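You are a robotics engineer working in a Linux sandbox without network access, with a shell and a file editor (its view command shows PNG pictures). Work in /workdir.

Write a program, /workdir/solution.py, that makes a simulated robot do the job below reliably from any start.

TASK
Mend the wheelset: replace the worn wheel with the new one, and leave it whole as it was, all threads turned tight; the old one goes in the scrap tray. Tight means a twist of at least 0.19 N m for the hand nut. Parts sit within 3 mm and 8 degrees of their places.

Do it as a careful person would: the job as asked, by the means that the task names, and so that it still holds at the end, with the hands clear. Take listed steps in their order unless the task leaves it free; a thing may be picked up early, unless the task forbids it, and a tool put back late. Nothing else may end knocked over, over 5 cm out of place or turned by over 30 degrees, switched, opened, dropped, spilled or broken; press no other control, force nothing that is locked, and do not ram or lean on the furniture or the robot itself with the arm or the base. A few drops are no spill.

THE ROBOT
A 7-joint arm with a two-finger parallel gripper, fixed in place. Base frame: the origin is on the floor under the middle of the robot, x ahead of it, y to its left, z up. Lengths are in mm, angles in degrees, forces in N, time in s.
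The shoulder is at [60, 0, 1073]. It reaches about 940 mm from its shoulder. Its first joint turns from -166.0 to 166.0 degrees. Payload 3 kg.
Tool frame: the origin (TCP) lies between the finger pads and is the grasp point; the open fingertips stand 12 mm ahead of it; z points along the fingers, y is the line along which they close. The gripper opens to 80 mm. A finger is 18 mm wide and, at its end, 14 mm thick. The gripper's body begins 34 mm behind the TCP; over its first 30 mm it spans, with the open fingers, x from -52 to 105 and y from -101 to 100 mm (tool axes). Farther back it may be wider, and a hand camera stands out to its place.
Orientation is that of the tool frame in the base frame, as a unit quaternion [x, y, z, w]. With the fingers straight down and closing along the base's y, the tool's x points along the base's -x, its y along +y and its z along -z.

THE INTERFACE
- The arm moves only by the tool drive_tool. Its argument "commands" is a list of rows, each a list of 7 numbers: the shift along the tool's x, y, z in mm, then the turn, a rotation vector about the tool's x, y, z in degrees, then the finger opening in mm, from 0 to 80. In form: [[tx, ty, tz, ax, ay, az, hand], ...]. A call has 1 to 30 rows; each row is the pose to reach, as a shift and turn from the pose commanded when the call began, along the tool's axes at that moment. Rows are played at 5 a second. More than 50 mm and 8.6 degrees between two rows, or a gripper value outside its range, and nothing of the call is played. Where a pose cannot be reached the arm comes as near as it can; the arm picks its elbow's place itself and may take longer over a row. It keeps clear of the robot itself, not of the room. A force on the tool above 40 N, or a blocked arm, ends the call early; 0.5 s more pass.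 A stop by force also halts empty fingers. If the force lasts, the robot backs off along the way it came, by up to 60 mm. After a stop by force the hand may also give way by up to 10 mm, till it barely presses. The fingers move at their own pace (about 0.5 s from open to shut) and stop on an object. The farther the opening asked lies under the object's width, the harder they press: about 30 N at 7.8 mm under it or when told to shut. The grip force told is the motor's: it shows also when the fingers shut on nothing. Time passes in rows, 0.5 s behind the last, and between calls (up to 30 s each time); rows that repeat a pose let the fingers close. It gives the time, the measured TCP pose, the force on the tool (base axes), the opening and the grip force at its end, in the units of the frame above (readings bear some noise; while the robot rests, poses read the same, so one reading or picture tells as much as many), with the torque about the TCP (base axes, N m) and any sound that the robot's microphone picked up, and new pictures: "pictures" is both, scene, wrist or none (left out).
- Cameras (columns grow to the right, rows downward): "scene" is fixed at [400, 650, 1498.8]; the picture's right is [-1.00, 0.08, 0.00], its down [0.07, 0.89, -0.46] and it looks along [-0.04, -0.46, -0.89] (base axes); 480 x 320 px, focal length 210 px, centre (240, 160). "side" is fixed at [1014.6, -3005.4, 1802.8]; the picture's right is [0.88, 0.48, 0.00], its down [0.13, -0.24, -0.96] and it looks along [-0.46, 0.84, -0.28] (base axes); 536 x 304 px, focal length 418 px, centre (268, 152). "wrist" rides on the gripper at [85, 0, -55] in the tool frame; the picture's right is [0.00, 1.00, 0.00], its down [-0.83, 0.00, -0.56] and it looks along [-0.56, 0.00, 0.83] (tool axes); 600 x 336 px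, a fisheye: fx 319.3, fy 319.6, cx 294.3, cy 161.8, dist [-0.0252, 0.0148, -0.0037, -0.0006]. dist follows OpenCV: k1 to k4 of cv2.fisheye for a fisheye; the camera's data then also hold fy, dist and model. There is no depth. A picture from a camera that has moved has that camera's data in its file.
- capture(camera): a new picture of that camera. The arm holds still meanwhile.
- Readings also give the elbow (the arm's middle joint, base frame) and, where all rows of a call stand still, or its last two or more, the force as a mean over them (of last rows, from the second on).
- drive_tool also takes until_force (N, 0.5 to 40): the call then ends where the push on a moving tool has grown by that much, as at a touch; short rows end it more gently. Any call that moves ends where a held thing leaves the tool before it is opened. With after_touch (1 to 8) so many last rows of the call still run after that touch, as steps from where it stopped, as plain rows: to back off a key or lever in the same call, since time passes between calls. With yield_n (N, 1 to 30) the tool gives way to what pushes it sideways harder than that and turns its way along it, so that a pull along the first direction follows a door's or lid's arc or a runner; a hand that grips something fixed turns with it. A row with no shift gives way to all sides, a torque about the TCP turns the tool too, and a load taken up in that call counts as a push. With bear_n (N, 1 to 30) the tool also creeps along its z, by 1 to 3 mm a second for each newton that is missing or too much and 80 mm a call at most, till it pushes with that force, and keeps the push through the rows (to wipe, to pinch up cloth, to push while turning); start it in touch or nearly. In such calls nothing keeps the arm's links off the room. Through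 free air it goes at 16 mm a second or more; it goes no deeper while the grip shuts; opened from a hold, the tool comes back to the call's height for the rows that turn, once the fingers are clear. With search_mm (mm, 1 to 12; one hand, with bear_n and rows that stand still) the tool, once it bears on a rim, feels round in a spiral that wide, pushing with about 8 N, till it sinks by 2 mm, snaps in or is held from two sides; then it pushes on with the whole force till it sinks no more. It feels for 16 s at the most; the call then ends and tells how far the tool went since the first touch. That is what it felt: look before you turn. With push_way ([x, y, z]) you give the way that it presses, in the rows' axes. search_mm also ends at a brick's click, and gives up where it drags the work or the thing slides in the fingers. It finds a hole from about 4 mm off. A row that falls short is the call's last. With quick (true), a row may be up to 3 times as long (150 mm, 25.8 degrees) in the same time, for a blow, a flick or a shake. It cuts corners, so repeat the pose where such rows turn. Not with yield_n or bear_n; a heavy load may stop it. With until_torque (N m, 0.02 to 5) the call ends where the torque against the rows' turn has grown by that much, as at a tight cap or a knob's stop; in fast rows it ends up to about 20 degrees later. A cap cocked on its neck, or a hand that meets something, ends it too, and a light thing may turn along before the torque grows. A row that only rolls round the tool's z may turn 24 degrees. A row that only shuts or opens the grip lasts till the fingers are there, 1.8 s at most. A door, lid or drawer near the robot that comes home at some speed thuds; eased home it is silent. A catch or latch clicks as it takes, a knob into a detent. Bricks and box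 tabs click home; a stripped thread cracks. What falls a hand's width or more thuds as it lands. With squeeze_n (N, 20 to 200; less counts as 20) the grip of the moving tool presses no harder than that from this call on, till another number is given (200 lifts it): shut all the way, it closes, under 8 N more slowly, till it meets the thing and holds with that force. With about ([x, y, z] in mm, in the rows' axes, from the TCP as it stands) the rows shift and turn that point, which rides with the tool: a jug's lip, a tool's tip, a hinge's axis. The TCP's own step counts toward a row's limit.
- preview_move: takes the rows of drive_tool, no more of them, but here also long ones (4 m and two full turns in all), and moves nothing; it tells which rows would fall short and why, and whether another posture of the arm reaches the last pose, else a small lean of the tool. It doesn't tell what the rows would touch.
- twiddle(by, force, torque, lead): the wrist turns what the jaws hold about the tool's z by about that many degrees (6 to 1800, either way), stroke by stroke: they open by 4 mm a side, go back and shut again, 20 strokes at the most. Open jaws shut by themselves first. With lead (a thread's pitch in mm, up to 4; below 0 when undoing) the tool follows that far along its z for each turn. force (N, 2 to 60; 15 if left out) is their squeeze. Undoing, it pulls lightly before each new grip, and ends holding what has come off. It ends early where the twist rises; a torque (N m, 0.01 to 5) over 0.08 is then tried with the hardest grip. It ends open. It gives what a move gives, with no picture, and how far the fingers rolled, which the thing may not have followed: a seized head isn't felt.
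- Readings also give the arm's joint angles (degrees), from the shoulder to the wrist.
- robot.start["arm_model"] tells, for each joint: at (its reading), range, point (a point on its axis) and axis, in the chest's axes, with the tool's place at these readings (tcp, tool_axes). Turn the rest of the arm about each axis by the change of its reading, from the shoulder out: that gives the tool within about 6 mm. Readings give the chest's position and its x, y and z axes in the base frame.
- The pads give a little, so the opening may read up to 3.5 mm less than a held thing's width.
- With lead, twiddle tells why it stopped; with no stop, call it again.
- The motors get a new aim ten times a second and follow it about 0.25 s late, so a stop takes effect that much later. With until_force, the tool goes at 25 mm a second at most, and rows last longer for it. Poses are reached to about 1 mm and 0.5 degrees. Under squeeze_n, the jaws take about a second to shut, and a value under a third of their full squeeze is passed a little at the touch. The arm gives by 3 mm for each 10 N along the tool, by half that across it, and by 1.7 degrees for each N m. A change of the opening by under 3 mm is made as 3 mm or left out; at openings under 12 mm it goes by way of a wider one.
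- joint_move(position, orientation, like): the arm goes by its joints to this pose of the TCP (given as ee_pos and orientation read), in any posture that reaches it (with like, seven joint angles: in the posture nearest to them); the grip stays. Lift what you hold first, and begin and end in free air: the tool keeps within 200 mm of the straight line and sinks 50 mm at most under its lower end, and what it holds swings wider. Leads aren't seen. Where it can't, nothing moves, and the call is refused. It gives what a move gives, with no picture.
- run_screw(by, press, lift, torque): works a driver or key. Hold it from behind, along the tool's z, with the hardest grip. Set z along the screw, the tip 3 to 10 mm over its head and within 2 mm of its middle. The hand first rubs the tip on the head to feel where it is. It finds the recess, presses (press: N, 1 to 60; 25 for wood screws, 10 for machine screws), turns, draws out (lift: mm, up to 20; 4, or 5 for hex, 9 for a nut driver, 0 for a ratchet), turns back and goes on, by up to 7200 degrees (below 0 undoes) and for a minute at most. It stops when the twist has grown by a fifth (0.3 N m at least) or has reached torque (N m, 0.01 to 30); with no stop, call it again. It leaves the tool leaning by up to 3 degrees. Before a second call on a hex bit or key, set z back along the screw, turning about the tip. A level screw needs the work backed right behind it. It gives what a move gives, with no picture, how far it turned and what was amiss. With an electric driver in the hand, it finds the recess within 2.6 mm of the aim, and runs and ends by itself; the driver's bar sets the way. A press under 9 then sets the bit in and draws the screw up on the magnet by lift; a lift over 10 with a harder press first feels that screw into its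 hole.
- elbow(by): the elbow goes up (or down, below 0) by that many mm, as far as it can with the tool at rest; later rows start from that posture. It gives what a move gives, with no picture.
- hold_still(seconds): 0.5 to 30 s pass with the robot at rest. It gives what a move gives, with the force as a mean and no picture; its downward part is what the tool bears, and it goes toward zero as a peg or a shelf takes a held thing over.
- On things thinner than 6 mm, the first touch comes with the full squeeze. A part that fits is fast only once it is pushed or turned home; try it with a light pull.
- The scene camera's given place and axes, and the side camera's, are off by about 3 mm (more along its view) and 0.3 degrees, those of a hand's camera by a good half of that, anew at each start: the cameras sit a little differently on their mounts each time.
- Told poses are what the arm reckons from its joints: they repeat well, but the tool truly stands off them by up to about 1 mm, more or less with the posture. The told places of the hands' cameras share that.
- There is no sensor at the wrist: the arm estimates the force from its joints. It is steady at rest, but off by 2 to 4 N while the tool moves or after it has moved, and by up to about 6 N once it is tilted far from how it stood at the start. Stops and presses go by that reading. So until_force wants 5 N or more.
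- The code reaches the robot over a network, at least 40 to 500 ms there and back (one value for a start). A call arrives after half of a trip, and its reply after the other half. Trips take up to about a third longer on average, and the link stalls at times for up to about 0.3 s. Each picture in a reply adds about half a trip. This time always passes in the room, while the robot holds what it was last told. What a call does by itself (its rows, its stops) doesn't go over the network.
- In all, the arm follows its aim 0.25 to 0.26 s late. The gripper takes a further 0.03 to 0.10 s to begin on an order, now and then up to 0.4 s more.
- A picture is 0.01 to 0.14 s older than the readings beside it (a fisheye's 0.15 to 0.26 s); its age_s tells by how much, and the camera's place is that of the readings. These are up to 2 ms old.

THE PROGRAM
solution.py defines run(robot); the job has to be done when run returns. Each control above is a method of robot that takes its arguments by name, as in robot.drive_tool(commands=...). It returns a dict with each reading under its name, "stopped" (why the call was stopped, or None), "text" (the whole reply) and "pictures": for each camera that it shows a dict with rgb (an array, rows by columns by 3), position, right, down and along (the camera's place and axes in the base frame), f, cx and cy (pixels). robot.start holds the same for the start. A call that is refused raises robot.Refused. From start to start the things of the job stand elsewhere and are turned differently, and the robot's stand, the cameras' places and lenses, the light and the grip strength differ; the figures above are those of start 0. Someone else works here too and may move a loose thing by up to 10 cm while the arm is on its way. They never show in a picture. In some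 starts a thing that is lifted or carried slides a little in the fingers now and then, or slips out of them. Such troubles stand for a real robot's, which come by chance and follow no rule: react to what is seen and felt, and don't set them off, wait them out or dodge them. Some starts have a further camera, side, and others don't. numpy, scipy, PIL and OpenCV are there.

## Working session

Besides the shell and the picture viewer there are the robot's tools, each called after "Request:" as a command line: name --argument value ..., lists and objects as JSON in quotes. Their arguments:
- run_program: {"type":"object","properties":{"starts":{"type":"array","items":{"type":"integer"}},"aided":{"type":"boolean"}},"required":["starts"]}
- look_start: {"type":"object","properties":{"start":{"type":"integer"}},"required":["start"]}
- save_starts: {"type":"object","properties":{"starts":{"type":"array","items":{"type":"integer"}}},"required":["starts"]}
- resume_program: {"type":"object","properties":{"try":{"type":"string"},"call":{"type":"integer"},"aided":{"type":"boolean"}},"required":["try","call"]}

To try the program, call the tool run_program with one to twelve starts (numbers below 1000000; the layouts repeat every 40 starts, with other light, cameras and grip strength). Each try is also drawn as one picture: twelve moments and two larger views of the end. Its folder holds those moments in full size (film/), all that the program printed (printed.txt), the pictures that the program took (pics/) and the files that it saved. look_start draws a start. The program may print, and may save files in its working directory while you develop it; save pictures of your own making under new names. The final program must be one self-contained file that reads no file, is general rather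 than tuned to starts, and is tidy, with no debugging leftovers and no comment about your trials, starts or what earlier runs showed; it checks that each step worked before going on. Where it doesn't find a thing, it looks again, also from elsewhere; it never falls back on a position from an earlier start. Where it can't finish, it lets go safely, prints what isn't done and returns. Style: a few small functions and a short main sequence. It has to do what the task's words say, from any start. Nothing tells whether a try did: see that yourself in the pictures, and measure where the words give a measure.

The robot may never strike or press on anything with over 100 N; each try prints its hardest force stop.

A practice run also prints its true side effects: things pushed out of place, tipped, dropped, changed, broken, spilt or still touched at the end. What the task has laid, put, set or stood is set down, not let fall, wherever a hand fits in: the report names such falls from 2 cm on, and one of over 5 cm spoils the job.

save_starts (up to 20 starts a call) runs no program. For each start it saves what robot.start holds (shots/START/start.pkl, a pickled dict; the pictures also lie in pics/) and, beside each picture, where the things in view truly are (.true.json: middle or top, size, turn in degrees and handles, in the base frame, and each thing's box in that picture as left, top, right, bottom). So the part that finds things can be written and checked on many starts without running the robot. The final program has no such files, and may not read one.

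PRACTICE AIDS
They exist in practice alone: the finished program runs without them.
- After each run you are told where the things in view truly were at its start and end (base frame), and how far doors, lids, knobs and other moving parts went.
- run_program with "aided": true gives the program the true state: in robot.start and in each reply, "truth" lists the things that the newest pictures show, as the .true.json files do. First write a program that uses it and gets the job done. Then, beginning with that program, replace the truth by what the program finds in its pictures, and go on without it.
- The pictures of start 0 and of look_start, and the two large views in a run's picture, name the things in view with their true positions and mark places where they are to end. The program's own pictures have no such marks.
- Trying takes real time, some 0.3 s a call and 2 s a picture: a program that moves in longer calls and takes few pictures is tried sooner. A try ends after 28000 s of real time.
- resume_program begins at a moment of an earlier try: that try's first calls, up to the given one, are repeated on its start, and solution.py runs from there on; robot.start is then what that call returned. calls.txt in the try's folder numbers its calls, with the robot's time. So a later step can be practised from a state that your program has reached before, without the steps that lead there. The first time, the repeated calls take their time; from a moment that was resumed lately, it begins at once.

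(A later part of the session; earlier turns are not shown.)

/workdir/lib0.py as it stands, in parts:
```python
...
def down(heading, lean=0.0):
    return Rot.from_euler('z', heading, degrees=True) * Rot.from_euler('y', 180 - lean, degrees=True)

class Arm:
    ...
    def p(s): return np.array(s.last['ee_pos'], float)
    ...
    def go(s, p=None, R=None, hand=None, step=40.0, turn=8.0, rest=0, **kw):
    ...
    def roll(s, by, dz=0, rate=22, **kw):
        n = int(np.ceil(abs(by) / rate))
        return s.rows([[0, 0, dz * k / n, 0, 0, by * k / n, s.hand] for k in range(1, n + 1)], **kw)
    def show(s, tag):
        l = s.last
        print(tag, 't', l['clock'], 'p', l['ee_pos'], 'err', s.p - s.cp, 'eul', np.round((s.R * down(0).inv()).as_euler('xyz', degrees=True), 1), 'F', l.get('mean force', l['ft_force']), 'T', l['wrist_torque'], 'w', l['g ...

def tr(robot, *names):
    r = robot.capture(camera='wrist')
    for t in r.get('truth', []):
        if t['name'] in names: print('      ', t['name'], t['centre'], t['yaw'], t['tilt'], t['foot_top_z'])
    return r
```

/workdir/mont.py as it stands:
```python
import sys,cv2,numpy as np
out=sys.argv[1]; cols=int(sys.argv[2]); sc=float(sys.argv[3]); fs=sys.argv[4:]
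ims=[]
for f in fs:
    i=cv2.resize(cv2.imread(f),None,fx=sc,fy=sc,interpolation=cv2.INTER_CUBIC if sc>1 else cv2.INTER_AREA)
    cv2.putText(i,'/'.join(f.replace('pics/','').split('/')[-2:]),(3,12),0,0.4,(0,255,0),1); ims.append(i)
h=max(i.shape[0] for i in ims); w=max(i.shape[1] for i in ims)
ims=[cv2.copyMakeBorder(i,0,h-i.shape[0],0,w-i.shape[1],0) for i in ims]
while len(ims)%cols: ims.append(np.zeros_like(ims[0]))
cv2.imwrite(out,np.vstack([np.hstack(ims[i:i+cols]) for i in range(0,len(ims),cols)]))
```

Request:
run_program --starts '[0]' --aided true

```text
start 0: the program ran to its end; ended at 124 s after 89 calls; force stops 0; side effects: ws nut is still touched; picture: runs/005_start0/film.png
truly, at the start (base frame, mm): roughing wheel middle [575.0, 448.0, 784.0], turned -45.0 degrees; polishing wheel middle [575.0, 448.0, 812.0], turned -45.0 degrees; new wheel middle [544.0, 620.0, 754.0], turned 12.0 degrees; clamp flange middle [575.0, 448.0, 859.0], turned -45.0 degrees; hand nut middle [575.0, 448.0, 878.0], turned -45.0 degrees; worn wheel middle [575.0, 448.0, 840.0], turned -45.0 degrees; scrap tray top [718.0, 368.0, 744.0], turned 135.0 degrees; spray carton middle [296.0, 550.0, 751.0], turned 45.0 degrees
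truly, at the end (base frame, mm): roughing wheel middle [575.0, 448.0, 784.0], turned -45.0 degrees; polishing wheel middle [575.0, 448.0, 812.0], turned -45.0 degrees; new wheel middle [544.0, 620.0, 754.0], turned 12.0 degrees; clamp flange middle [575.0, 448.0, 859.0], turned -45.0 degrees; hand nut middle [575.0, 448.0, 892.0], turned -43.0 degrees; worn wheel middle [575.0, 448.0, 840.0], turned -45.0 degrees; scrap tray top [718.0, 368.0, 744.0], turned 135.0 degrees; scrap tray middle [718.0, 368.0, 750.0], turned -45.0 degrees; leaflet middle [802.0, 636.0, 873.0], turned -47.0 degrees; cloth carton middle [382.0, 634.0, 749.0], turned 45.0 degrees; spray carton middle [296.0, 550.0, 751.0], turned 45.0 degrees; lens stop middle [857.0, 263.0, 762.0], turned -45.0 degrees; teal mailer right inner wall middle [275.0, 651.0, 741.0], turned to 0.0 degrees (shut 90.0, open 0.0); lens table middle [942.0, 341.0, 749.0], turned 45.0 degrees; teal mailer right wall top middle [251.0, 675.0, 741.0], turned to 0.0 degrees (shut 90.0, open 0.0); axis wheel middle [914.0, 214.0, 746.0], turned -45.0 degrees
truly, parts that move: teal mailer right inner wall turns from 90 (shut) to 0 (open) degrees: 0 at the start, 0 to 0 on the way, 0 at the end; teal mailer right wall top turns from 90 (shut) to 0 (open) degrees: 0 at the start, 0 to 0 on the way, 0 at the end
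0.2 -65.3] F [0.6, 0.6, 0.0] T [-0.11, 0.03, -0.04] w 56.1 g 0.0 j7 91.9 stop None
shut t 99.6 p [574.5, 447.9, 889.7] err [-0.5 -0.1 -0.3] eul [ -0.1   0.1 -65.1] F [0.36, 0.45, -0.49] T [-0.07, 0.02, -0.06] w 43.6 g 30.2 j7 91.7 stop None
turn t 102.4 p [575.1, 447.5, 890.8] err [ 0.1  -0.5  -0.37] eul [ -0.1   0.2 175.1] F [1.0, -0.1, 0.2] T [-0.2, 0.23, -0.03] w 43.6 g 29.7 j7 -129.2 stop None
pull t 103.6 p [575.1, 447.5, 890.8] err [ 0.1  -0.5  -3.37] eul [ -0.    0.2 175.1] F [2.2, 1.36, -6.1] T [-0.17, 0.19, 0.03] w 43.6 g 30.3 j7 -129.2 stop None
       hand nut [575.0, 448.0, 886.0] -164.0 0 [874.0, 898.0]
back t 108.2 p [574.5, 448.2, 890.8] err [-0.5   0.2  -0.37] eul [ -0.    0.3 -65.2] F [-0.4, 0.7, 0.1] T [-0.04, -0.04, 0.02] w 55.4 g 0.0 j7 91.9 stop None
shut t 109.6 p [574.6, 448.1, 891.1] err [-0.4   0.1  -0.07] eul [ -0.1   0.2 -65.1] F [-2.88, -0.2, 0.27] T [-0.03, -0.01, -0.01] w 43.2 g 30.2 j7 91.7 stop None
turn t 112.4 p [575.4, 447.4, 892.4] err [ 0.4  -0.6   0.07] eul [ -0.    0.2 175.3] F [-0.7, -0.2, 0.0] T [-0.19, -0.07, 0.09] w 43.2 g 30.3 j7 -129.5 stop None
pull t 113.6 p [575.4, 447.4, 892.4] err [ 0.4  -0.6  -2.93] eul [ -0.    0.2 175.2] F [0.52, 1.64, -6.84] T [-0.17, -0.11, 0.1] w 43.2 g 30.1 j7 -129.4 stop None
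       hand nut [575.0, 448.0, 888.0] 76.0 0 [876.0, 900.0]
back t 118.3 p [575.6, 447.7, 892.3] err [ 0.6  -0.3  -0.03] eul [ -0.1  -0.1 -65.3] F [-0.7, -0.1, -0.2] T [0.01, -0.05, 0.02] w 56.1 g 0.1 j7 92.2 stop None
shut t 119.7 p [574.8, 447.7, 892.3] err [-0.2  -0.3  -0.03] eul [ -0.2   0.  -65. ] F [-0.66, 0.23, 0.65] T [-0.05, 0.01, -0.03] w 41.9 g 30.1 j7 92.0 stop None
turn t 122.5 p [575.0, 448.2, 893.9] err [0.  0.2 0.4] eul [ -0.2   0.2 175.1] F [-0.8, 0.1, -0.1] T [-0.09, -0.04, 0.04] w 41.9 g 29.4 j7 -128.9 stop None
pull t 123.7 p [574.9, 448.0, 896.8] err [-0.1  0.   0.3] eul [ -0.2   0.2 175. ] F [-0.72, -0.06, -0.08] T [-0.11, -0.1, -0.1] w 41.9 g 29.3 j7 -128.7 stop None
       hand nut [575.0, 448.0, 892.0] -43.0 0 [880.0, 904.0]
clock: 123.7
ee_pos: [574.9, 448.0, 896.8]
orientation: [0.999, -0.044, 0.002, -0.002]
ft_force: [-0.7, -0.1, -0.2]
mean force: [-0.72, -0.06, -0.08]
wrist_torque: [-0.11, -0.1, -0.1]
gripper_width: 41.9
grip_force: 29.3
joint angles: [31.0, 35.0, 11.7, 95.5, -8.7, 50.1, -128.7]
elbow: [264.1, 141.9, 1286.1]
joints allow a turn about the tool's z of: [280.0, -100.0]
chest position: [-0.0, -0.0, 1073.0]
chest axes: [[1.0, 0.0, 0.0], [0.0, 1.0, 0.0], [0.0, 0.0, 1.0]]
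```

```bash
cd /workdir; cat runs/005_start0/printed.txt | head -60 | cut -c1-200
```

```text
nut t 2.6 p [575.6, 448.2, 959.8] err [ 0.6  0.2 -0.2] eul [-0.1  0.1 45. ] F [0.4, 0.6, 1.6] T [-0.18, 0.1, 0.0] w 79.9 g 0.0 j7 -8.8 stop None
rest t 4.1 p [575.2, 448.0, 960.1] err [0.2 0.  0.1] eul [ 0.   0.  44.8] F [0.69, 0.74, 0.74] T [-0.13, 0.15, 0.01] w 79.9 g 0.0 j7 -8.5 stop None
rest t 5.7 p [575.2, 448.0, 960.1] err [0.2 0.  0.1] eul [ 0.   0.  44.8] F [0.7, 0.71, 0.72] T [-0.13, 0.15, 0.01] w 79.9 g 0.1 j7 -8.5 stop None
[0.3, 0, 0] t 6.8 p [575.2, 448.0, 960.1] err [-0.1  0.   0.1] eul [ 0.   0.  44.8] F [0.68, 0.7, 0.73] T [-0.12, 0.15, 0.02] w 79.9 g 0.1 j7 -8.5 stop None
[0.3, 0, 0] t 8.0 p [575.2, 448.0, 960.1] err [-0.4  0.   0.1] eul [ 0.   0.  44.8] F [0.68, 0.69, 0.71] T [-0.12, 0.15, 0.01] w 79.9 g 0.1 j7 -8.5 stop None
[0.3, 0, 0] t 9.2 p [576.0, 447.8, 959.7] err [ 0.1 -0.2 -0.3] eul [ 0.   0.  44.8] F [0.72, 0.59, 0.01] T [-0.13, 0.13, -0.01] w 79.9 g 0.0 j7 -8.6 stop None
[-0.3, 0, 0] t 10.3 p [576.0, 447.8, 959.8] err [ 0.4 -0.2 -0.2] eul [ 0.   0.  44.8] F [0.71, 0.62, 0.03] T [-0.14, 0.14, -0.02] w 79.9 g 0.1 j7 -8.6 stop None
[-0.3, 0, 0] t 11.5 p [575.0, 447.9, 960.0] err [-0.3 -0.1  0. ] eul [ 0.   0.  44.8] F [0.87, 0.64, -0.09] T [-0.1, 0.15, 0.01] w 79.9 g 0.1 j7 -8.5 stop None
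[-0.3, 0, 0] t 12.7 p [575.1, 447.8, 959.9] err [ 0.1 -0.2 -0.1] eul [ 0.   0.  44.8] F [0.92, 0.64, -0.1] T [-0.1, 0.16, 0.02] w 79.9 g 0.0 j7 -8.5 stop None
[0, 1, 0] t 13.8 p [575.2, 448.9, 959.8] err [ 0.2 -0.1 -0.2] eul [ 0.   0.  44.8] F [0.79, 0.91, -0.12] T [-0.09, 0.16, 0.04] w 79.9 g 0.0 j7 -8.5 stop None
[0, -1, 0] t 15.0 p [575.4, 448.0, 960.1] err [0.4 0.  0.1] eul [ 0.   0.  44.8] F [0.5, 0.96, -0.25] T [-0.1, 0.08, 0.03] w 79.9 g 0.0 j7 -8.5 stop None
[0, 0, -1] t 16.1 p [575.1, 447.9, 959.1] err [ 0.1 -0.1  0.1] eul [ 0.   0.  44.8] F [-0.03, 0.74, 0.15] T [-0.07, 0.01, -0.01] w 79.9 g 0.0 j7 -8.5 stop None
[0, 0, 1] t 17.3 p [575.2, 448.1, 959.9] err [ 0.2  0.1 -0.1] eul [ 0.   0.  44.8] F [0.57, 0.51, 0.08] T [-0.04, 0.05, -0.03] w 79.9 g 0.1 j7 -8.5 stop None
nut t 18.7 p [575.4, 447.9, 883.6] err [ 0.4 -0.1  0.6] eul [ 0.   0.  44.8] F [-0.2, -0.3, 0.9] T [-0.08, 0.02, 0.02] w 60.1 g 0.1 j7 -9.2 stop None
rest t 20.0 p [575.1, 447.8, 883.3] err [ 0.1 -0.2  0.3] eul [ 0.   0.  44.8] F [-0.35, -0.44, 0.56] T [-0.05, -0.01, 0.02] w 60.1 g 0.0 j7 -9.2 stop None
off 0 t 21.4 p [575.2, 447.7, 883.3] err [ 0.2 -0.3  0.3] eul [ 0.   0.  44.8] F [-0.34, -0.44, 0.56] T [-0.05, -0.02, 0.02] w 56.1 g 0.2 j7 -9.2 stop None
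shut t 22.4 p [575.0, 447.9, 883.3] err [ 0.  -0.1  0.3] eul [-0.1  0.  44.8] F [-0.46, -0.25, 0.53] T [-0.05, 0.01, 0.03] w 43.6 g 29.7 j7 -9.2 stop None
rest t 23.7 p [575.0, 447.9, 883.3] err [ 0.  -0.1  0.3] eul [-0.1  0.  44.8] F [-0.41, -0.24, 0.47] T [-0.04, 0.0, 0.04] w 43.6 g 30.1 j7 -9.2 stop None
open t 24.7 p [575.0, 447.9, 883.3] err [ 0.  -0.1  0.3] eul [-0.1  0.  44.8] F [-0.33, -0.36, 0.46] T [-0.05, 0.0, 0.04] w 55.8 g 0.0 j7 -9.2 stop None
off 1 t 26.1 p [574.1, 448.7, 883.5] err [-0.19 -0.01  0.5 ] eul [-0.1  0.  44.8] F [-0.82, -0.35, 0.11] T [0.03, -0.07, 0.03] w 55.8 g 0.2 j7 -9.1 stop None
shut t 27.5 p [575.1, 447.9, 883.4] err [ 0.81 -0.81  0.4 ] eul [-0.3 -0.  44.8] F [0.36, -1.49, -0.2] T [-0.09, -0.09, -0.13] w 43.6 g 30.5 j7 -9.1 stop None
rest t 28.9 p [575.1, 447.9, 883.4] err [ 0.81 -0.81  0.4 ] eul [-0.3 -0.  44.8] F [0.71, -1.96, -0.26] T [-0.07, -0.09, -0.14] w 43.6 g 30.5 j7 -9.1 stop None
open t 29.8 p [574.2, 449.3, 883.3] err [-0.09  0.59  0.3 ] eul [-0.3 -0.  44.8] F [-0.36, -0.68, -0.08] T [-0.06, -0.02, 0.04] w 55.8 g 0.0 j7 -9.0 stop None
off -1 t 31.2 p [575.5, 447.3, 883.3] err [-0.21  0.01  0.3 ] eul [-0.3 -0.  44.8] F [-0.59, -0.11, -0.02] T [-0.08, -0.08, 0.04] w 55.8 g 0.1 j7 -9.2 stop None
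shut t 32.7 p [575.1, 447.7, 883.3] err [-0.61  0.41  0.3 ] eul [-0.1  0.  44.9] F [-2.93, -0.56, 0.7] T [-0.03, -0.05, 0.02] w 43.6 g 30.4 j7 -9.2 stop None
rest t 34.0 p [575.1, 447.7, 883.3] err [-0.61  0.41  0.3 ] eul [-0.1  0.  44.9] F [-3.65, -0.78, 0.78] T [-0.02, -0.05, 0.02] w 43.6 g 30.1 j7 -9.2 stop None
open t 34.8 p [576.2, 447.7, 883.2] err [0.49 0.41 0.2 ] eul [-0.1  0.1 44.8] F [-1.18, -0.62, 0.62] T [-0.03, -0.04, -0.01] w 55.8 g 0.1 j7 -9.2 stop None
back t 37.1 p [575.0, 448.4, 882.6] err [ 0.   0.4 -0.4] eul [  0.2  -0.  -65.5] F [-0.2, 0.2, 0.1] T [-0.05, -0.03, 0.02] w 55.8 g 0.0 j7 92.0 stop None
shut t 38.6 p [574.7, 447.9, 883.0] err [-0.3 -0.1  0. ] eul [  0.2   0.1 -65. ] F [-0.41, 0.11, 0.35] T [-0.1, 0.01, -0.02] w 43.6 g 30.2 j7 91.5 stop None
turn t 41.3 p [574.8, 447.7, 884.3] err [-0.2  -0.3   0.13] eul [  0.2   0.1 175.1] F [-1.6, -3.1, 0.4] T [-0.05, -0.1, -0.12] w 43.6 g 29.7 j7 -128.5 stop None
pull t 42.5 p [574.8, 447.7, 884.3] err [-0.2  -0.3  -2.87] eul [  0.2   0.1 175.1] F [1.02, 0.08, -6.81] T [0.0, -0.13, -0.08] w 43.6 g 30.2 j7 -128.5 stop None
       hand nut [575.0, 448.0, 879.0] -165.0 0 [867.0, 891.0]
back t 47.2 p [574.6, 448.6, 884.4] err [-0.4   0.6   0.23] eul [  0.3   0.  -65. ] F [0.0, 0.4, 0.9] T [-0.06, 0.02, -0.04] w 55.8 g 0.0 j7 91.5 stop None
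shut t 48.7 p [574.4, 448.4, 884.6] err [-0.6   0.4   0.43] eul [  0.3   0.  -65. ] F [-2.59, -0.15, 0.8] T [-0.04, -0.05, -0.05] w 42.9 g 30.2 j7 91.4 stop None
turn t 51.5 p [575.5, 447.7, 885.8] err [ 0.5  -0.3   0.47] eul [  0.1   0.  175.2] F [3.6, -3.4, 1.2] T [-0.21, 0.05, 0.18] w 42.9 g 29.6 j7 -129.3 stop None
pull t 52.6 p [575.5, 447.7, 885.8] err [ 0.5  -0.3  -2.53] eul [  0.1   0.  175.1] F [5.59, 0.25, -2.28] T [-0.09, 0.05, 0.17] w 42.9 g 30.3 j7 -129.2 stop None
       hand nut [575.0, 448.0, 881.0] 75.0 0 [869.0, 893.0]
back t 57.2 p [574.9, 447.7, 884.9] err [-0.1  -0.3  -0.43] eul [  0.2  -0.  -65.4] F [0.0, 0.2, 0.7] T [0.03, 0.15, -0.01] w 56.1 g 0.0 j7 91.8 stop None
shut t 58.7 p [574.4, 448.3, 885.1] err [-0.6   0.3  -0.23] eul [  0.    0.  -65.3] F [-2.87, -1.4, 0.67] T [0.16, 0.02, -0.05] w 42.2 g 30.0 j7 91.7 stop None
turn t 61.4 p [575.6, 447.7, 886.2] err [ 0.6 -0.3 -0.3] eul [  0.1   0.1 175.3] F [-1.2, -3.2, 0.3] T [0.07, 0.07, -0.05] w 42.2 g 29.6 j7 -129.0 stop None
pull t 62.6 p [575.6, 447.6, 886.2] err [ 0.6 -0.4 -3.3] eul [  0.1   0.1 175. ] F [1.47, 0.14, -7.41] T [0.08, 0.03, 0.02] w 42.2 g 29.9 j7 -128.8 stop None
       hand nut [575.0, 448.0, 882.0] -45.0 0 [870.0, 894.0]
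back t 67.9 p [575.1, 448.3, 887.1] err [0.1 0.3 0.6] eul [ -0.2  -0.1 -65.1] F [0.0, 1.3, 0.2] T [-0.19, 0.06, 0.06] w 56.1 g 0.1 j7 91.2 stop None
shut t 68.9 p [574.6, 448.1, 887.0] err [-0.4  0.1  0.5] eul [ -0.4  -0.1 -65. ] F [-0.17, 1.04, 0.3] T [-0.14, 0.05, 0.05] w 43.6 g 29.9 j7 91.2 stop None
turn t 71.7 p [574.9, 447.5, 888.2] err [-0.1  -0.5   0.53] eul [ -0.2  -0.  175.2] F [-1.2, -0.7, 0.1] T [-0.03, -0.06, -0.05] w 43.6 g 29.8 j7 -129.2 stop None
pull t 72.8 p [574.9, 447.5, 888.2] err [-0.1  -0.5  -2.47] eul [ -0.2  -0.  175.2] F [-0.16, 0.52, -3.69] T [-0.03, -0.08, 0.03] w 43.6 g 30.3 j7 -129.2 stop None
       hand nut [575.0, 448.0, 883.0] -164.0 0 [871.0, 895.0]
back t 78.2 p [574.5, 448.1, 888.0] err [-0.5   0.1   0.33] eul [ -0.1   0.4 -65.5] F [-0.5, -0.2, 0.3] T [-0.09, -0.07, -0.02] w 55.4 g 0.0 j7 91.5 stop None
shut t 79.6 p [574.7, 447.8, 887.7] err [-0.3  -0.2   0.03] eul [ -0.1   0.2 -65.3] F [-0.73, -0.73, 0.28] T [-0.02, -0.05, 0.0] w 43.2 g 30.4 j7 91.2 stop None
turn t 82.4 p [575.0, 447.6, 888.8] err [ 0.   -0.4  -0.03] eul [ -0.1   0.2 175. ] F [0.3, -1.1, 1.0] T [-0.05, 0.11, 0.13] w 43.2 g 30.3 j7 -129.0 stop None
pull t 83.5 p [575.0, 447.6, 888.8] err [ 0.   -0.4  -3.03] eul [ -0.    0.2 174.8] F [1.75, 0.63, -5.99] T [-0.03, 0.09, 0.14] w 43.2 g 30.1 j7 -129.0 stop None
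       hand nut [575.0, 448.0, 884.0] 76.0 0 [872.0, 896.0]
back t 88.1 p [575.9, 447.1, 888.8] err [ 0.9  -0.9  -0.03] eul [ -0.1  -0.1 -65.3] F [-0.4, 0.6, -0.8] T [-0.17, -0.04, 0.01] w 56.1 g 0.1 j7 91.8 stop None
shut t 89.6 p [574.7, 447.8, 889.0] err [-0.3  -0.2   0.17] eul [ -0.1  -0.1 -64.9] F [-0.69, 0.43, -0.42] T [-0.09, -0.15, 0.02] w 42.2 g 30.1 j7 91.5 stop None
turn t 92.3 p [574.9, 447.7, 890.0] err [-0.1 -0.3  0. ] eul [ -0.2   0.1 175.1] F [-0.8, -0.9, 0.3] T [0.04, -0.08, 0.03] w 41.9 g 30.0 j7 -128.9 stop None
pull t 93.5 p [574.9, 447.7, 890.0] err [-0.1 -0.3 -3. ] eul [ -0.2   0.1 175. ] F [0.41, 0.55, -6.89] T [0.08, -0.12, 0.03] w 41.9 g 29.7 j7 -128.7 stop None
       hand nut [575.0, 448.0, 885.0] -44.0 0 [873.0, 897.0]
back t 98.1 p [575.4, 448.7, 890.0] err [0.4 0.7 0. ] eul [  0.    0.2 -65.3] F [0.6, 0.6, 0.0] T [-0.11, 0.03, -0.04] w 56.1 g 0.0 j7 91.9 stop None
shut t 99.6 p [574.5, 447.9, 889.7] err [-0.5 -0.1 -0.3] eul [ -0.1   0.1 -65.1] F [0.36, 0.45, -0.49] T [-0.07, 0.02, -0.06] w 43.6 g 30.2 j7 91.7 stop None
turn t 102.4 p [575.1, 447.5, 890.8] err [ 0.1  -0.5  -0.37] eul [ -0.1   0.2 175.1] F [1.0, -0.1, 0.2] T [-0.2, 0.23, -0.03] w 43.6 g 29.7 j7 -129.2 stop None
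```

```bash
cd /workdir && cat lib0.py > solution.py; cat >> solution.py <<'EOF'

def run(robot):
    a = Arm(robot); a.hand = 0
    c = np.array([575, 448.])
    W = lambda x, y: c + Rot.from_euler('z', -45, degrees=True).apply([x, y, 0])[:2]
    a.show('start')
    a.go([*c, 930], step=10); tr(robot, 'hand nut')
    a.roll(130); a.show('up'); tr(robot, 'hand nut')
    pn, pf = W(-50, -140), W(50, -140)
    a.go([*pn, 930], down(45)); a.go([*pn, 775], step=25); tr(robot, 'hand nut')
    a.go([*pn, 750], step=2, until_force=6); a.show('down'); print(a.last['text']); tr(robot, 'hand nut')
    a.go(hand=70); a.go([*pn, 800]); tr(robot, 'hand nut'); a.go([*pn, 930]); a.go([*c, 930], rest=2); tr(robot, 'clamp flange')
    a.go([*c, 900], rest=2); tr(robot, 'clamp flange')
    a.go([*c, 861], step=10, rest=2); a.show('at flange'); a.go(hand=0, squeeze_n=40); a.show('shut'); tr(robot, 'clamp flange')
    a.go([*c, 920], step=5); a.show('up'); tr(robot, 'clamp flange')
    a.go([*pf, 920]); a.go([*pf, 770], step=25); tr(robot, 'clamp flange')
    a.go([*pf, 742], step=2, until_force=6); a.show('down'); tr(robot, 'clamp flange')
    a.go(hand=75); a.go([*pf, 800]); tr(robot, 'clamp flange'); a.go([*pf, 930]); a.go([*c, 930], rest=2); tr(robot, 'worn wheel')
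    a.go([*c, 900], rest=2); tr(robot, 'worn wheel')
    a.go(R=down(135), rest=2); tr(robot, 'worn wheel')
    a.go(R=down(45), rest=2)
    a.go([*c, 868], hand=60, step=10); a.go([*c, 845], step=2, until_force=6); a.show('touch'); tr(robot, 'worn wheel')
    a.go([*c, a.p[2] + 1.5], rest=2); a.show('at wheel'); a.go(hand=0, squeeze_n=200); a.show('shut'); tr(robot, 'worn wheel')
    a.go([*c, 940], step=5); a.show('up'); tr(robot, 'worn wheel')
    t = np.array([718, 368.])
    a.go([*t, 940]); tr(robot, 'worn wheel'); a.go([*t, 800], step=25); tr(robot, 'worn wheel')
    a.go([*t, 765], step=2, until_force=6); a.show('down'); tr(robot, 'worn wheel')
    a.go(hand=70); a.go([*t, 830]); tr(robot, 'worn wheel'); a.go([*t, 930]); a.go([*c, 930], rest=2); tr(robot)
    a.go([*c, 900], rest=2); tr(robot)
    for h in (90, 135, 180, 90, 0, -45, 45):
        a.go(R=down(h), rest=2); tr(robot)
EOF
```

```text
(no output)
```

Request:
resume_program --try "005_start0" --call 88 --aided true

```text
start 0: the program ran to its end; ended at 212 s after 74 calls; force stops 0; side effects: none; picture: runs/006_start0/film.png
truly, at the start (base frame, mm): roughing wheel middle [575.0, 448.0, 784.0], turned -45.0 degrees; polishing wheel middle [575.0, 448.0, 812.0], turned -45.0 degrees; new wheel middle [544.0, 620.0, 754.0], turned 12.0 degrees; clamp flange middle [575.0, 448.0, 859.0], turned -45.0 degrees; hand nut middle [575.0, 448.0, 878.0], turned -45.0 degrees; worn wheel middle [575.0, 448.0, 840.0], turned -45.0 degrees; scrap tray top [718.0, 368.0, 744.0], turned 135.0 degrees; spray carton middle [296.0, 550.0, 751.0], turned 45.0 degrees
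truly, at the end (base frame, mm): roughing wheel middle [575.0, 448.0, 784.0], turned -45.0 degrees; polishing wheel middle [575.0, 448.0, 812.0], turned -45.0 degrees; new wheel middle [544.0, 620.0, 754.0], turned 12.0 degrees; clamp flange middle [512.0, 313.0, 746.0], turned -45.0 degrees; hand nut middle [441.0, 384.0, 752.0], turned -173.0 degrees; worn wheel middle [718.0, 368.0, 758.0], turned -45.0 degrees; scrap tray top [718.0, 368.0, 744.0], turned 135.0 degrees; scrap tray middle [718.0, 368.0, 750.0], turned -45.0 degrees; leaflet middle [802.0, 636.0, 873.0], turned -47.0 degrees; cloth carton middle [382.0, 634.0, 749.0], turned 45.0 degrees; spray carton middle [296.0, 550.0, 751.0], turned 45.0 degrees; battery middle [808.0, 206.0, 768.0], turned -45.0 degrees; lens stop middle [857.0, 263.0, 762.0], turned -45.0 degrees; battery middle [832.0, 182.0, 768.0], turned -45.0 degrees; teal mailer right inner wall middle [275.0, 651.0, 741.0], turned to 0.0 degrees (shut 90.0, open 0.0); lens table middle [942.0, 341.0, 749.0], turned 45.0 degrees
truly, parts that move: teal mailer right inner wall turns from 90 (shut) to 0 (open) degrees: 0 at the start, 0 to 0 on the way, 0 at the end; teal mailer right wall top turns from 90 (shut) to 0 (open) degrees: 0 at the start, 0 to 0 on the way, 0 at the end; teal mailer right outer wall turns from 90 (shut) to 0 (open) degrees: -0 at the start, -0 to -0 on the way, -0 at the end; teal mailer right front ear turns from 90 (shut) to 0 (open) degrees: -0 at the start, -0 to -0 on the way, -0 at the end; teal mailer right back ear turns from 90 (shut) to 0 (open) degrees: 0 at the start, 0 to 0 on the way, 0 at the end
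 T [-0.16, -0.15, 0.08] w 53.5 g 29.9 j7 -8.6 stop None
       clamp flange [575.0, 448.0, 859.0] -45.0 0 [853.0, 865.0]
up t 146.6 p [574.4, 447.4, 919.6] err [-0.6 -0.6 -0.4] eul [-0.1  0.3 45.1] F [0.6, -0.5, 0.2] T [-0.02, 0.08, 0.07] w 53.5 g 30.1 j7 -7.9 stop None
       clamp flange [574.0, 447.0, 918.0] -45.0 0 [912.0, 924.0]
       clamp flange [511.0, 313.0, 768.0] -45.0 0 [762.0, 774.0]
down t 153.1 p [511.3, 313.6, 752.3] err [0. 0. 0.] eul [-0.   0.3 45.2] F [0.2, -0.6, 0.4] T [0.04, 0.09, 0.02] w 53.5 g 29.6 j7 -18.4 stop stopped in row 12: the force on the tool changed by as much as was asked; the commanded pose now lies on the row's line, as far along as the tool got
       clamp flange [511.0, 313.0, 751.0] -45.0 0 [744.0, 757.0]
       clamp flange [512.0, 313.0, 746.0] -45.0 0 [740.0, 752.0]
       worn wheel [575.0, 448.0, 840.0] -45.0 0 [826.0, 853.0]
       worn wheel [575.0, 448.0, 840.0] -45.0 0 [826.0, 853.0]
       worn wheel [575.0, 448.0, 840.0] -45.0 0 [826.0, 853.0]
touch t 170.5 p [575.4, 447.7, 853.8] err [0. 0. 0.] eul [ 0.2  0.2 45.2] F [-0.2, -0.4, 1.2] T [-0.15, 0.0, -0.03] w 60.4 g 0.0 j7 -8.8 stop stopped in row 10: the force on the tool changed by as much as was asked; the commanded pose now lies on the row's line, as far along as the tool got
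       worn wheel [575.0, 448.0, 839.0] -45.0 0 [826.0, 853.0]
at wheel t 171.8 p [574.4, 447.7, 854.9] err [-0.6 -0.3 -0.4] eul [ 0.3  0.  45.2] F [0.23, -0.12, 0.06] T [-0.01, 0.04, 0.03] w 60.4 g 0.0 j7 -8.8 stop None
shut t 173.2 p [574.5, 447.7, 854.8] err [-0.5 -0.3 -0.5] eul [ 0.3  0.  45.2] F [0.54, -0.19, -0.02] T [-0.02, 0.05, 0.07] w 45.2 g 30.2 j7 -8.9 stop None
       worn wheel [575.0, 448.0, 840.0] -45.0 0 [826.0, 853.0]
up t 177.3 p [574.7, 447.9, 940.0] err [-0.3 -0.1  0. ] eul [ 0.3  0.  45.2] F [0.8, 0.1, -4.2] T [-0.11, 0.15, -0.08] w 45.2 g 30.0 j7 -7.8 stop None
       worn wheel [575.0, 448.0, 925.0] -45.0 0 [911.0, 939.0]
       worn wheel [717.0, 368.0, 925.0] -45.0 0 [911.0, 939.0]
       worn wheel [718.0, 368.0, 785.0] -45.0 0 [771.0, 799.0]
down t 186.4 p [717.9, 367.5, 773.1] err [0. 0. 0.] eul [ 0.1  0.1 44.9] F [0.3, 0.1, -1.4] T [0.07, 0.08, 0.14] w 45.2 g 29.9 j7 -20.2 stop stopped in row 17: the force on the tool changed by as much as was asked; the commanded pose now lies on the row's line, as far along as the tool got
       worn wheel [718.0, 368.0, 758.0] -45.0 0 [744.0, 772.0]
       worn wheel [718.0, 368.0, 758.0] -45.0 0 [744.0, 772.0]
```

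```bash
cd /workdir; ls runs; cat runs/006*/printed.txt | head -40 | cut -c1-250; ls runs/006*/pics/*.png | wc -l; python3 mont.py v/a.png 3 1 $(ls runs/006*/pics/*wrist.png | head -n 15); python3 mont.py v/b.png 3 1 $(ls runs/006*/pics/*wrist.png | tail -n +16)
```

```text
003_start0
004_start0
005_start0
006_start0
start t 123.7 p [575.0, 448.2, 896.9] err [0. 0. 0.] eul [ -0.2   0.2 174.8] F [-0.72, -0.06, -0.08] T [-0.11, -0.1, -0.1] w 41.9 g 29.8 j7 -128.7 stop None
       hand nut [575.0, 448.0, 925.0] -43.0 0 [913.0, 937.0]
up t 127.0 p [575.1, 447.9, 929.6] err [ 0.1 -0.1 -0.4] eul [-0.1  0.  45.6] F [0.1, 1.0, -0.3] T [-0.16, -0.03, 0.04] w 41.9 g 29.9 j7 -8.7 stop None
       hand nut [576.0, 448.0, 925.0] -173.0 0 [913.0, 937.0]
       hand nut [441.0, 383.0, 771.0] -173.0 0 [758.0, 783.0]
down t 133.8 p [440.6, 383.7, 756.6] err [0. 0. 0.] eul [-0.1  0.3 45.1] F [-0.3, 0.3, 0.7] T [-0.15, -0.13, 0.03] w 41.9 g 30.0 j7 -6.7 stop stopped in row 13: the force on the tool changed by as much as was asked; the commanded pose now lies on the
clock: 133.8
ee_pos: [440.6, 383.7, 756.6]
orientation: [-0.384, 0.924, -0.002, -0.002]
ft_force: [-0.3, 0.3, 0.7]
wrist_torque: [-0.15, -0.13, 0.03]
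gripper_width: 41.9
grip_force: 30.0
joint angles: [53.0, 33.0, -6.6, 126.3, 9.7, 21.4, -6.7]
elbow: [212.9, 187.1, 1292.9]
joints allow a turn about the tool's z of: [160.0, -250.0]
chest position: [-0.0, -0.0, 1073.0]
chest axes: [[1.0, 0.0, 0.0], [0.0, 1.0, 0.0], [0.0, 0.0, 1.0]]
stopped in row 13: the force on the tool changed by as much as was asked; the commanded pose now lies on the row's line, as far along as the tool got
       hand nut [441.0, 384.0, 752.0] -173.0 0 [740.0, 764.0]
       hand nut [441.0, 384.0, 752.0] -173.0 0 [740.0, 764.0]
       clamp flange [575.0, 448.0, 859.0] -45.0 0 [853.0, 865.0]
       clamp flange [575.0, 448.0, 859.0] -45.0 0 [853.0, 865.0]
at flange t 142.1 p [574.8, 448.0, 861.1] err [-0.2  0.   0.1] eul [-0.1  0.3 45.1] F [-0.72, 0.33, 0.87] T [-0.14, -0.14, 0.07] w 70.0 g 0.2 j7 -8.6 stop None
shut t 143.6 p [574.8, 448.0, 861.0] err [-0.2  0.   0. ] eul [-0.1  0.3 45.1] F [-0.71, 0.44, 1.1] T [-0.16, -0.15, 0.08] w 53.5 g 29.9 j7 -8.6 stop None
       clamp flange [575.0, 448.0, 859.0] -45.0 0 [853.0, 865.0]
up t 146.6 p [574.4, 447.4, 919.6] err [-0.6 -0.6 -0.4] eul [-0.1  0.3 45.1] F [0.6, -0.5, 0.2] T [-0.02, 0.08, 0.07] w 53.5 g 30.1 j7 -7.9 stop None
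       clamp flange [574.0, 447.0, 918.0] -45.0 0 [912.0, 924.0]
       clamp flange [511.0, 313.0, 768.0] -45.0 0 [762.0, 774.0]
down t 153.1 p [511.3, 313.6, 752.3] err [0. 0. 0.] eul [-0.   0.3 45.2] F [0.2, -0.6, 0.4] T [0.04, 0.09, 0.02] w 53.5 g 29.6 j7 -18.4 stop stopped in row 12: the force on the tool changed by as much as was asked; the commanded pose now lies on the 
       clamp flange [511.0, 313.0, 751.0] -45.0 0 [744.0, 757.0]
       clamp flange [512.0, 313.0, 746.0] -45.0 0 [740.0, 752.0]
       worn wheel [575.0, 448.0, 840.0] -45.0 0 [826.0, 853.0]
       worn wheel [575.0, 448.0, 840.0] -45.0 0 [826.0, 853.0]
       worn wheel [575.0, 448.0, 840.0] -45.0 0 [826.0, 853.0]
touch t 170.5 p [575.4, 447.7, 853.8] err [0. 0. 0.] eul [ 0.2  0.2 45.2] F [-0.2, -0.4, 1.2] T [-0.15, 0.0, -0.03] w 60.4 g 0.0 j7 -8.8 stop stopped in row 10: the force on the tool changed by as much as was asked; the commanded pose now lies on the
       worn wheel [575.0, 448.0, 839.0] -45.0 0 [826.0, 853.0]
at wheel t 171.8 p [574.4, 447.7, 854.9] err [-0.6 -0.3 -0.4] eul [ 0.3  0.  45.2] F [0.23, -0.12, 0.06] T [-0.01, 0.04, 0.03] w 60.4 g 0.0 j7 -8.8 stop None
shut t 173.2 p [574.5, 447.7, 854.8] err [-0.5 -0.3 -0.5] eul [ 0.3  0.  45.2] F [0.54, -0.19, -0.02] T [-0.02, 0.05, 0.07] w 45.2 g 30.2 j7 -8.9 stop None
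       worn wheel [575.0, 448.0, 840.0] -45.0 0 [826.0, 853.0]
31
```

```bash
cd /workdir && F=($(ls runs/006*/pics/*wrist.png)); python3 mont.py v/a.png 3 1 ${F[1]} ${F[3]} ${F[4]} ${F[6]} ${F[7]} ${F[8]} ${F[11]} ${F[13]} ${F[14]} ${F[16]} ${F[17]} ${F[20]};  python3 mont.py v/b.png 3 1 ${F[21]} ${F[22]} ${F[23]} ${F[25]} ${F[26]} ${F[29]}
```

```text
(no output)
```

View /workdir/v/a.png

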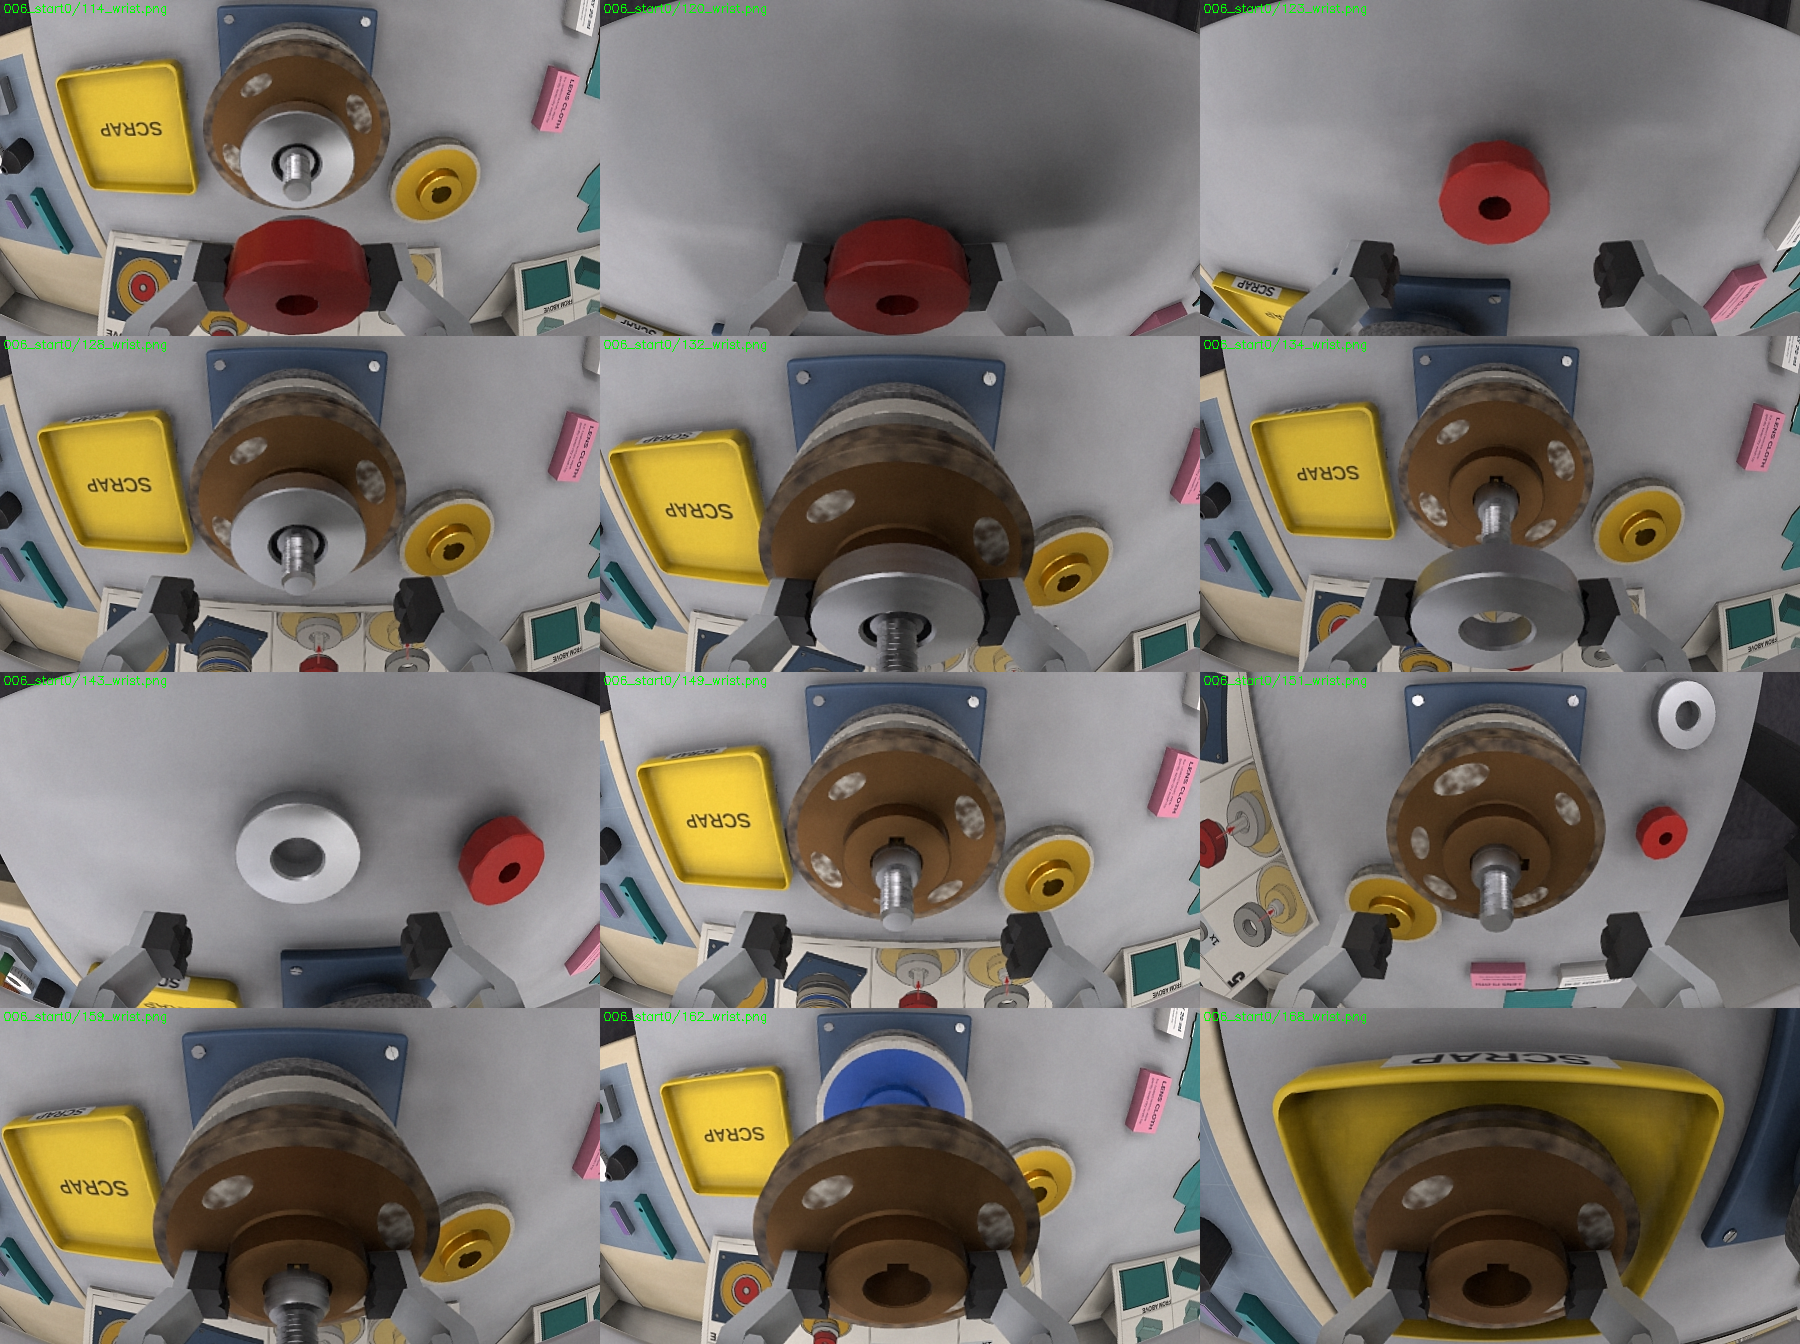

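View /workdir/v/b.png

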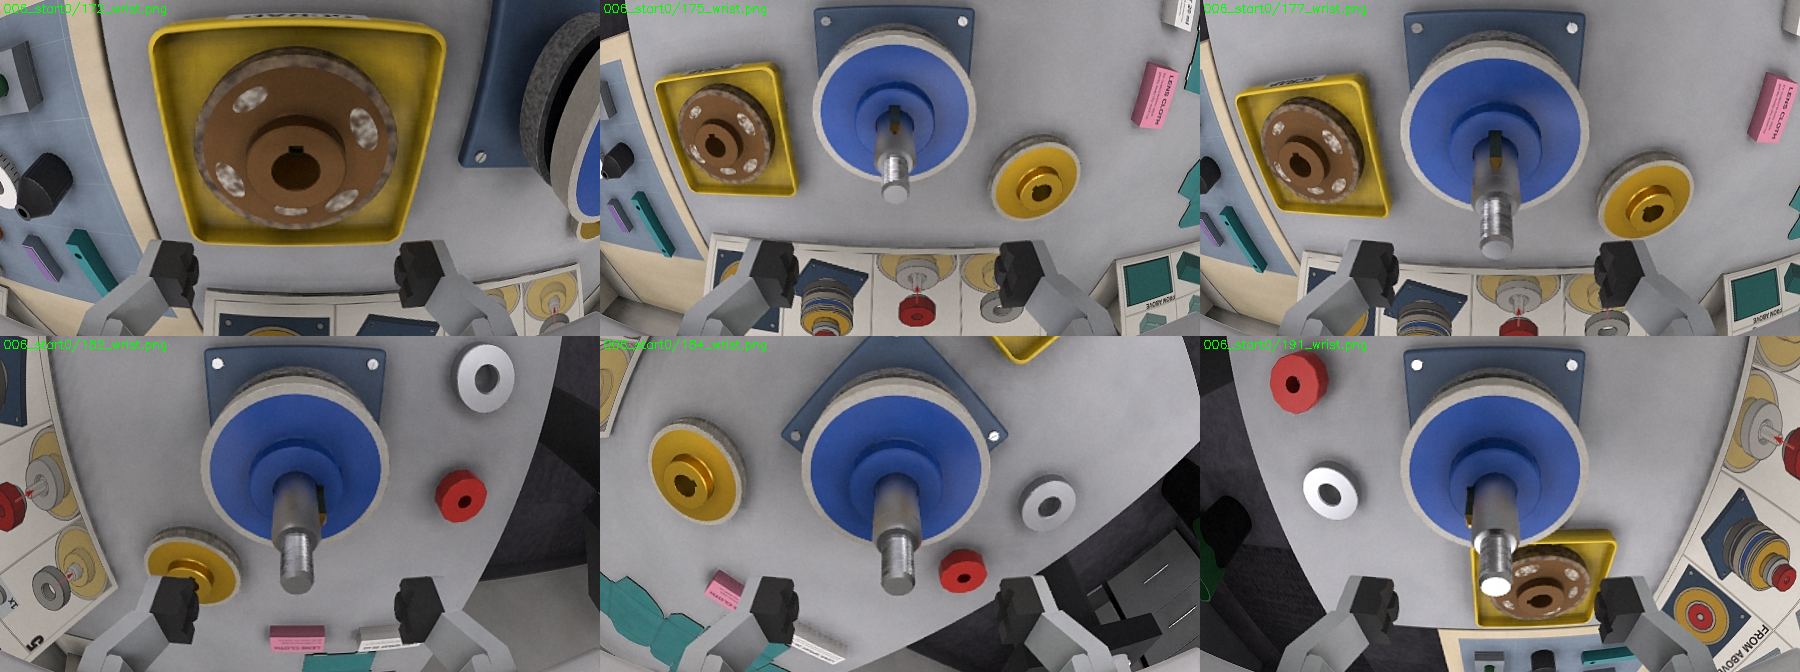

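```bash
cd /workdir && tail -3 runs/006*/calls.txt; cat lib0.py > solution.py; cat >> solution.py <<'EOF'

def run(robot):
    a = Arm(robot); a.hand = 70
    c = np.array([575, 448.]); n = np.array([544, 620.])
    a.go([*c, 940]); a.go([*n, 940], down(60)); a.go([*n, 800], rest=2); tr(robot, 'new wheel')
    a.go([*n, 760], step=2, until_force=6); a.show('touch')
    a.go([*n, a.p[2] + 1.5], down(60), rest=2); a.go(hand=0, squeeze_n=200); a.show('shut'); tr(robot, 'new wheel')
    a.go([*n, 930], step=20); a.go([*c, 930], down(3), rest=2); a.show('over'); tr(robot, 'new wheel')
    for off, ang in (((0,0),0), ((1.5,0),0), ((0,3),0), ((-4.5,0),0), ((0,0),6), ((0,0),-12), ((0,0),20), ((0,0),40), ((0,0),0)):
        a.go([*c, 930], down(3), step=10)
        a.go([*(c + off), 920], down(3 + ang), rest=1)
        a.go([*(c + off), 848], step=3, until_force=8); a.show(f'ins {off} {ang}'); tr(robot, 'new wheel')
    a.go(hand=70); a.go([*c, 930]); tr(robot, 'new wheel')
    f = np.array([512, 313.])
    a.go([*f, 930], down(45)); a.go([*f, 770]); a.go([*f, 753.5], step=4, rest=2); a.go(hand=0); a.show('shut'); tr(robot, 'clamp flange')
    a.go([*f, 920]); 
    for off in ((0,0),(1.5,0),(0,3),(-4.5,0),(0,0)):
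        a.go([*c, 910], down(45), step=10)
        a.go([*(c + off), 905], rest=1)
        a.go([*(c + off), 858], step=3, until_force=8); a.show(f'ins {off}'); tr(robot, 'clamp flange')
    a.go(hand=75); a.go([*c, 930]); tr(robot, 'clamp flange')
    f = np.array([441, 384.])
    a.go([*f, 930], down(45)); a.go([*f, 780]); a.go([*f, 757], step=4, rest=2); a.go(hand=0); a.show('shut'); tr(robot, 'hand nut')
    a.go([*f, 920]); 
    for off in ((0,0),(1,0),(0,2),(-3,0),(0,-5),(0,0)):
        a.go([*c, 915], down(45), step=10)
        a.go([*(c + off), 910], rest=1)
        a.go([*(c + off), 885], step=2, until_force=6); a.show(f'ins {off}'); tr(robot, 'hand nut')
EOF
```

```text
160 208.9 s capture
161 212.3 s drive_tool
162 212.4 s capture
```

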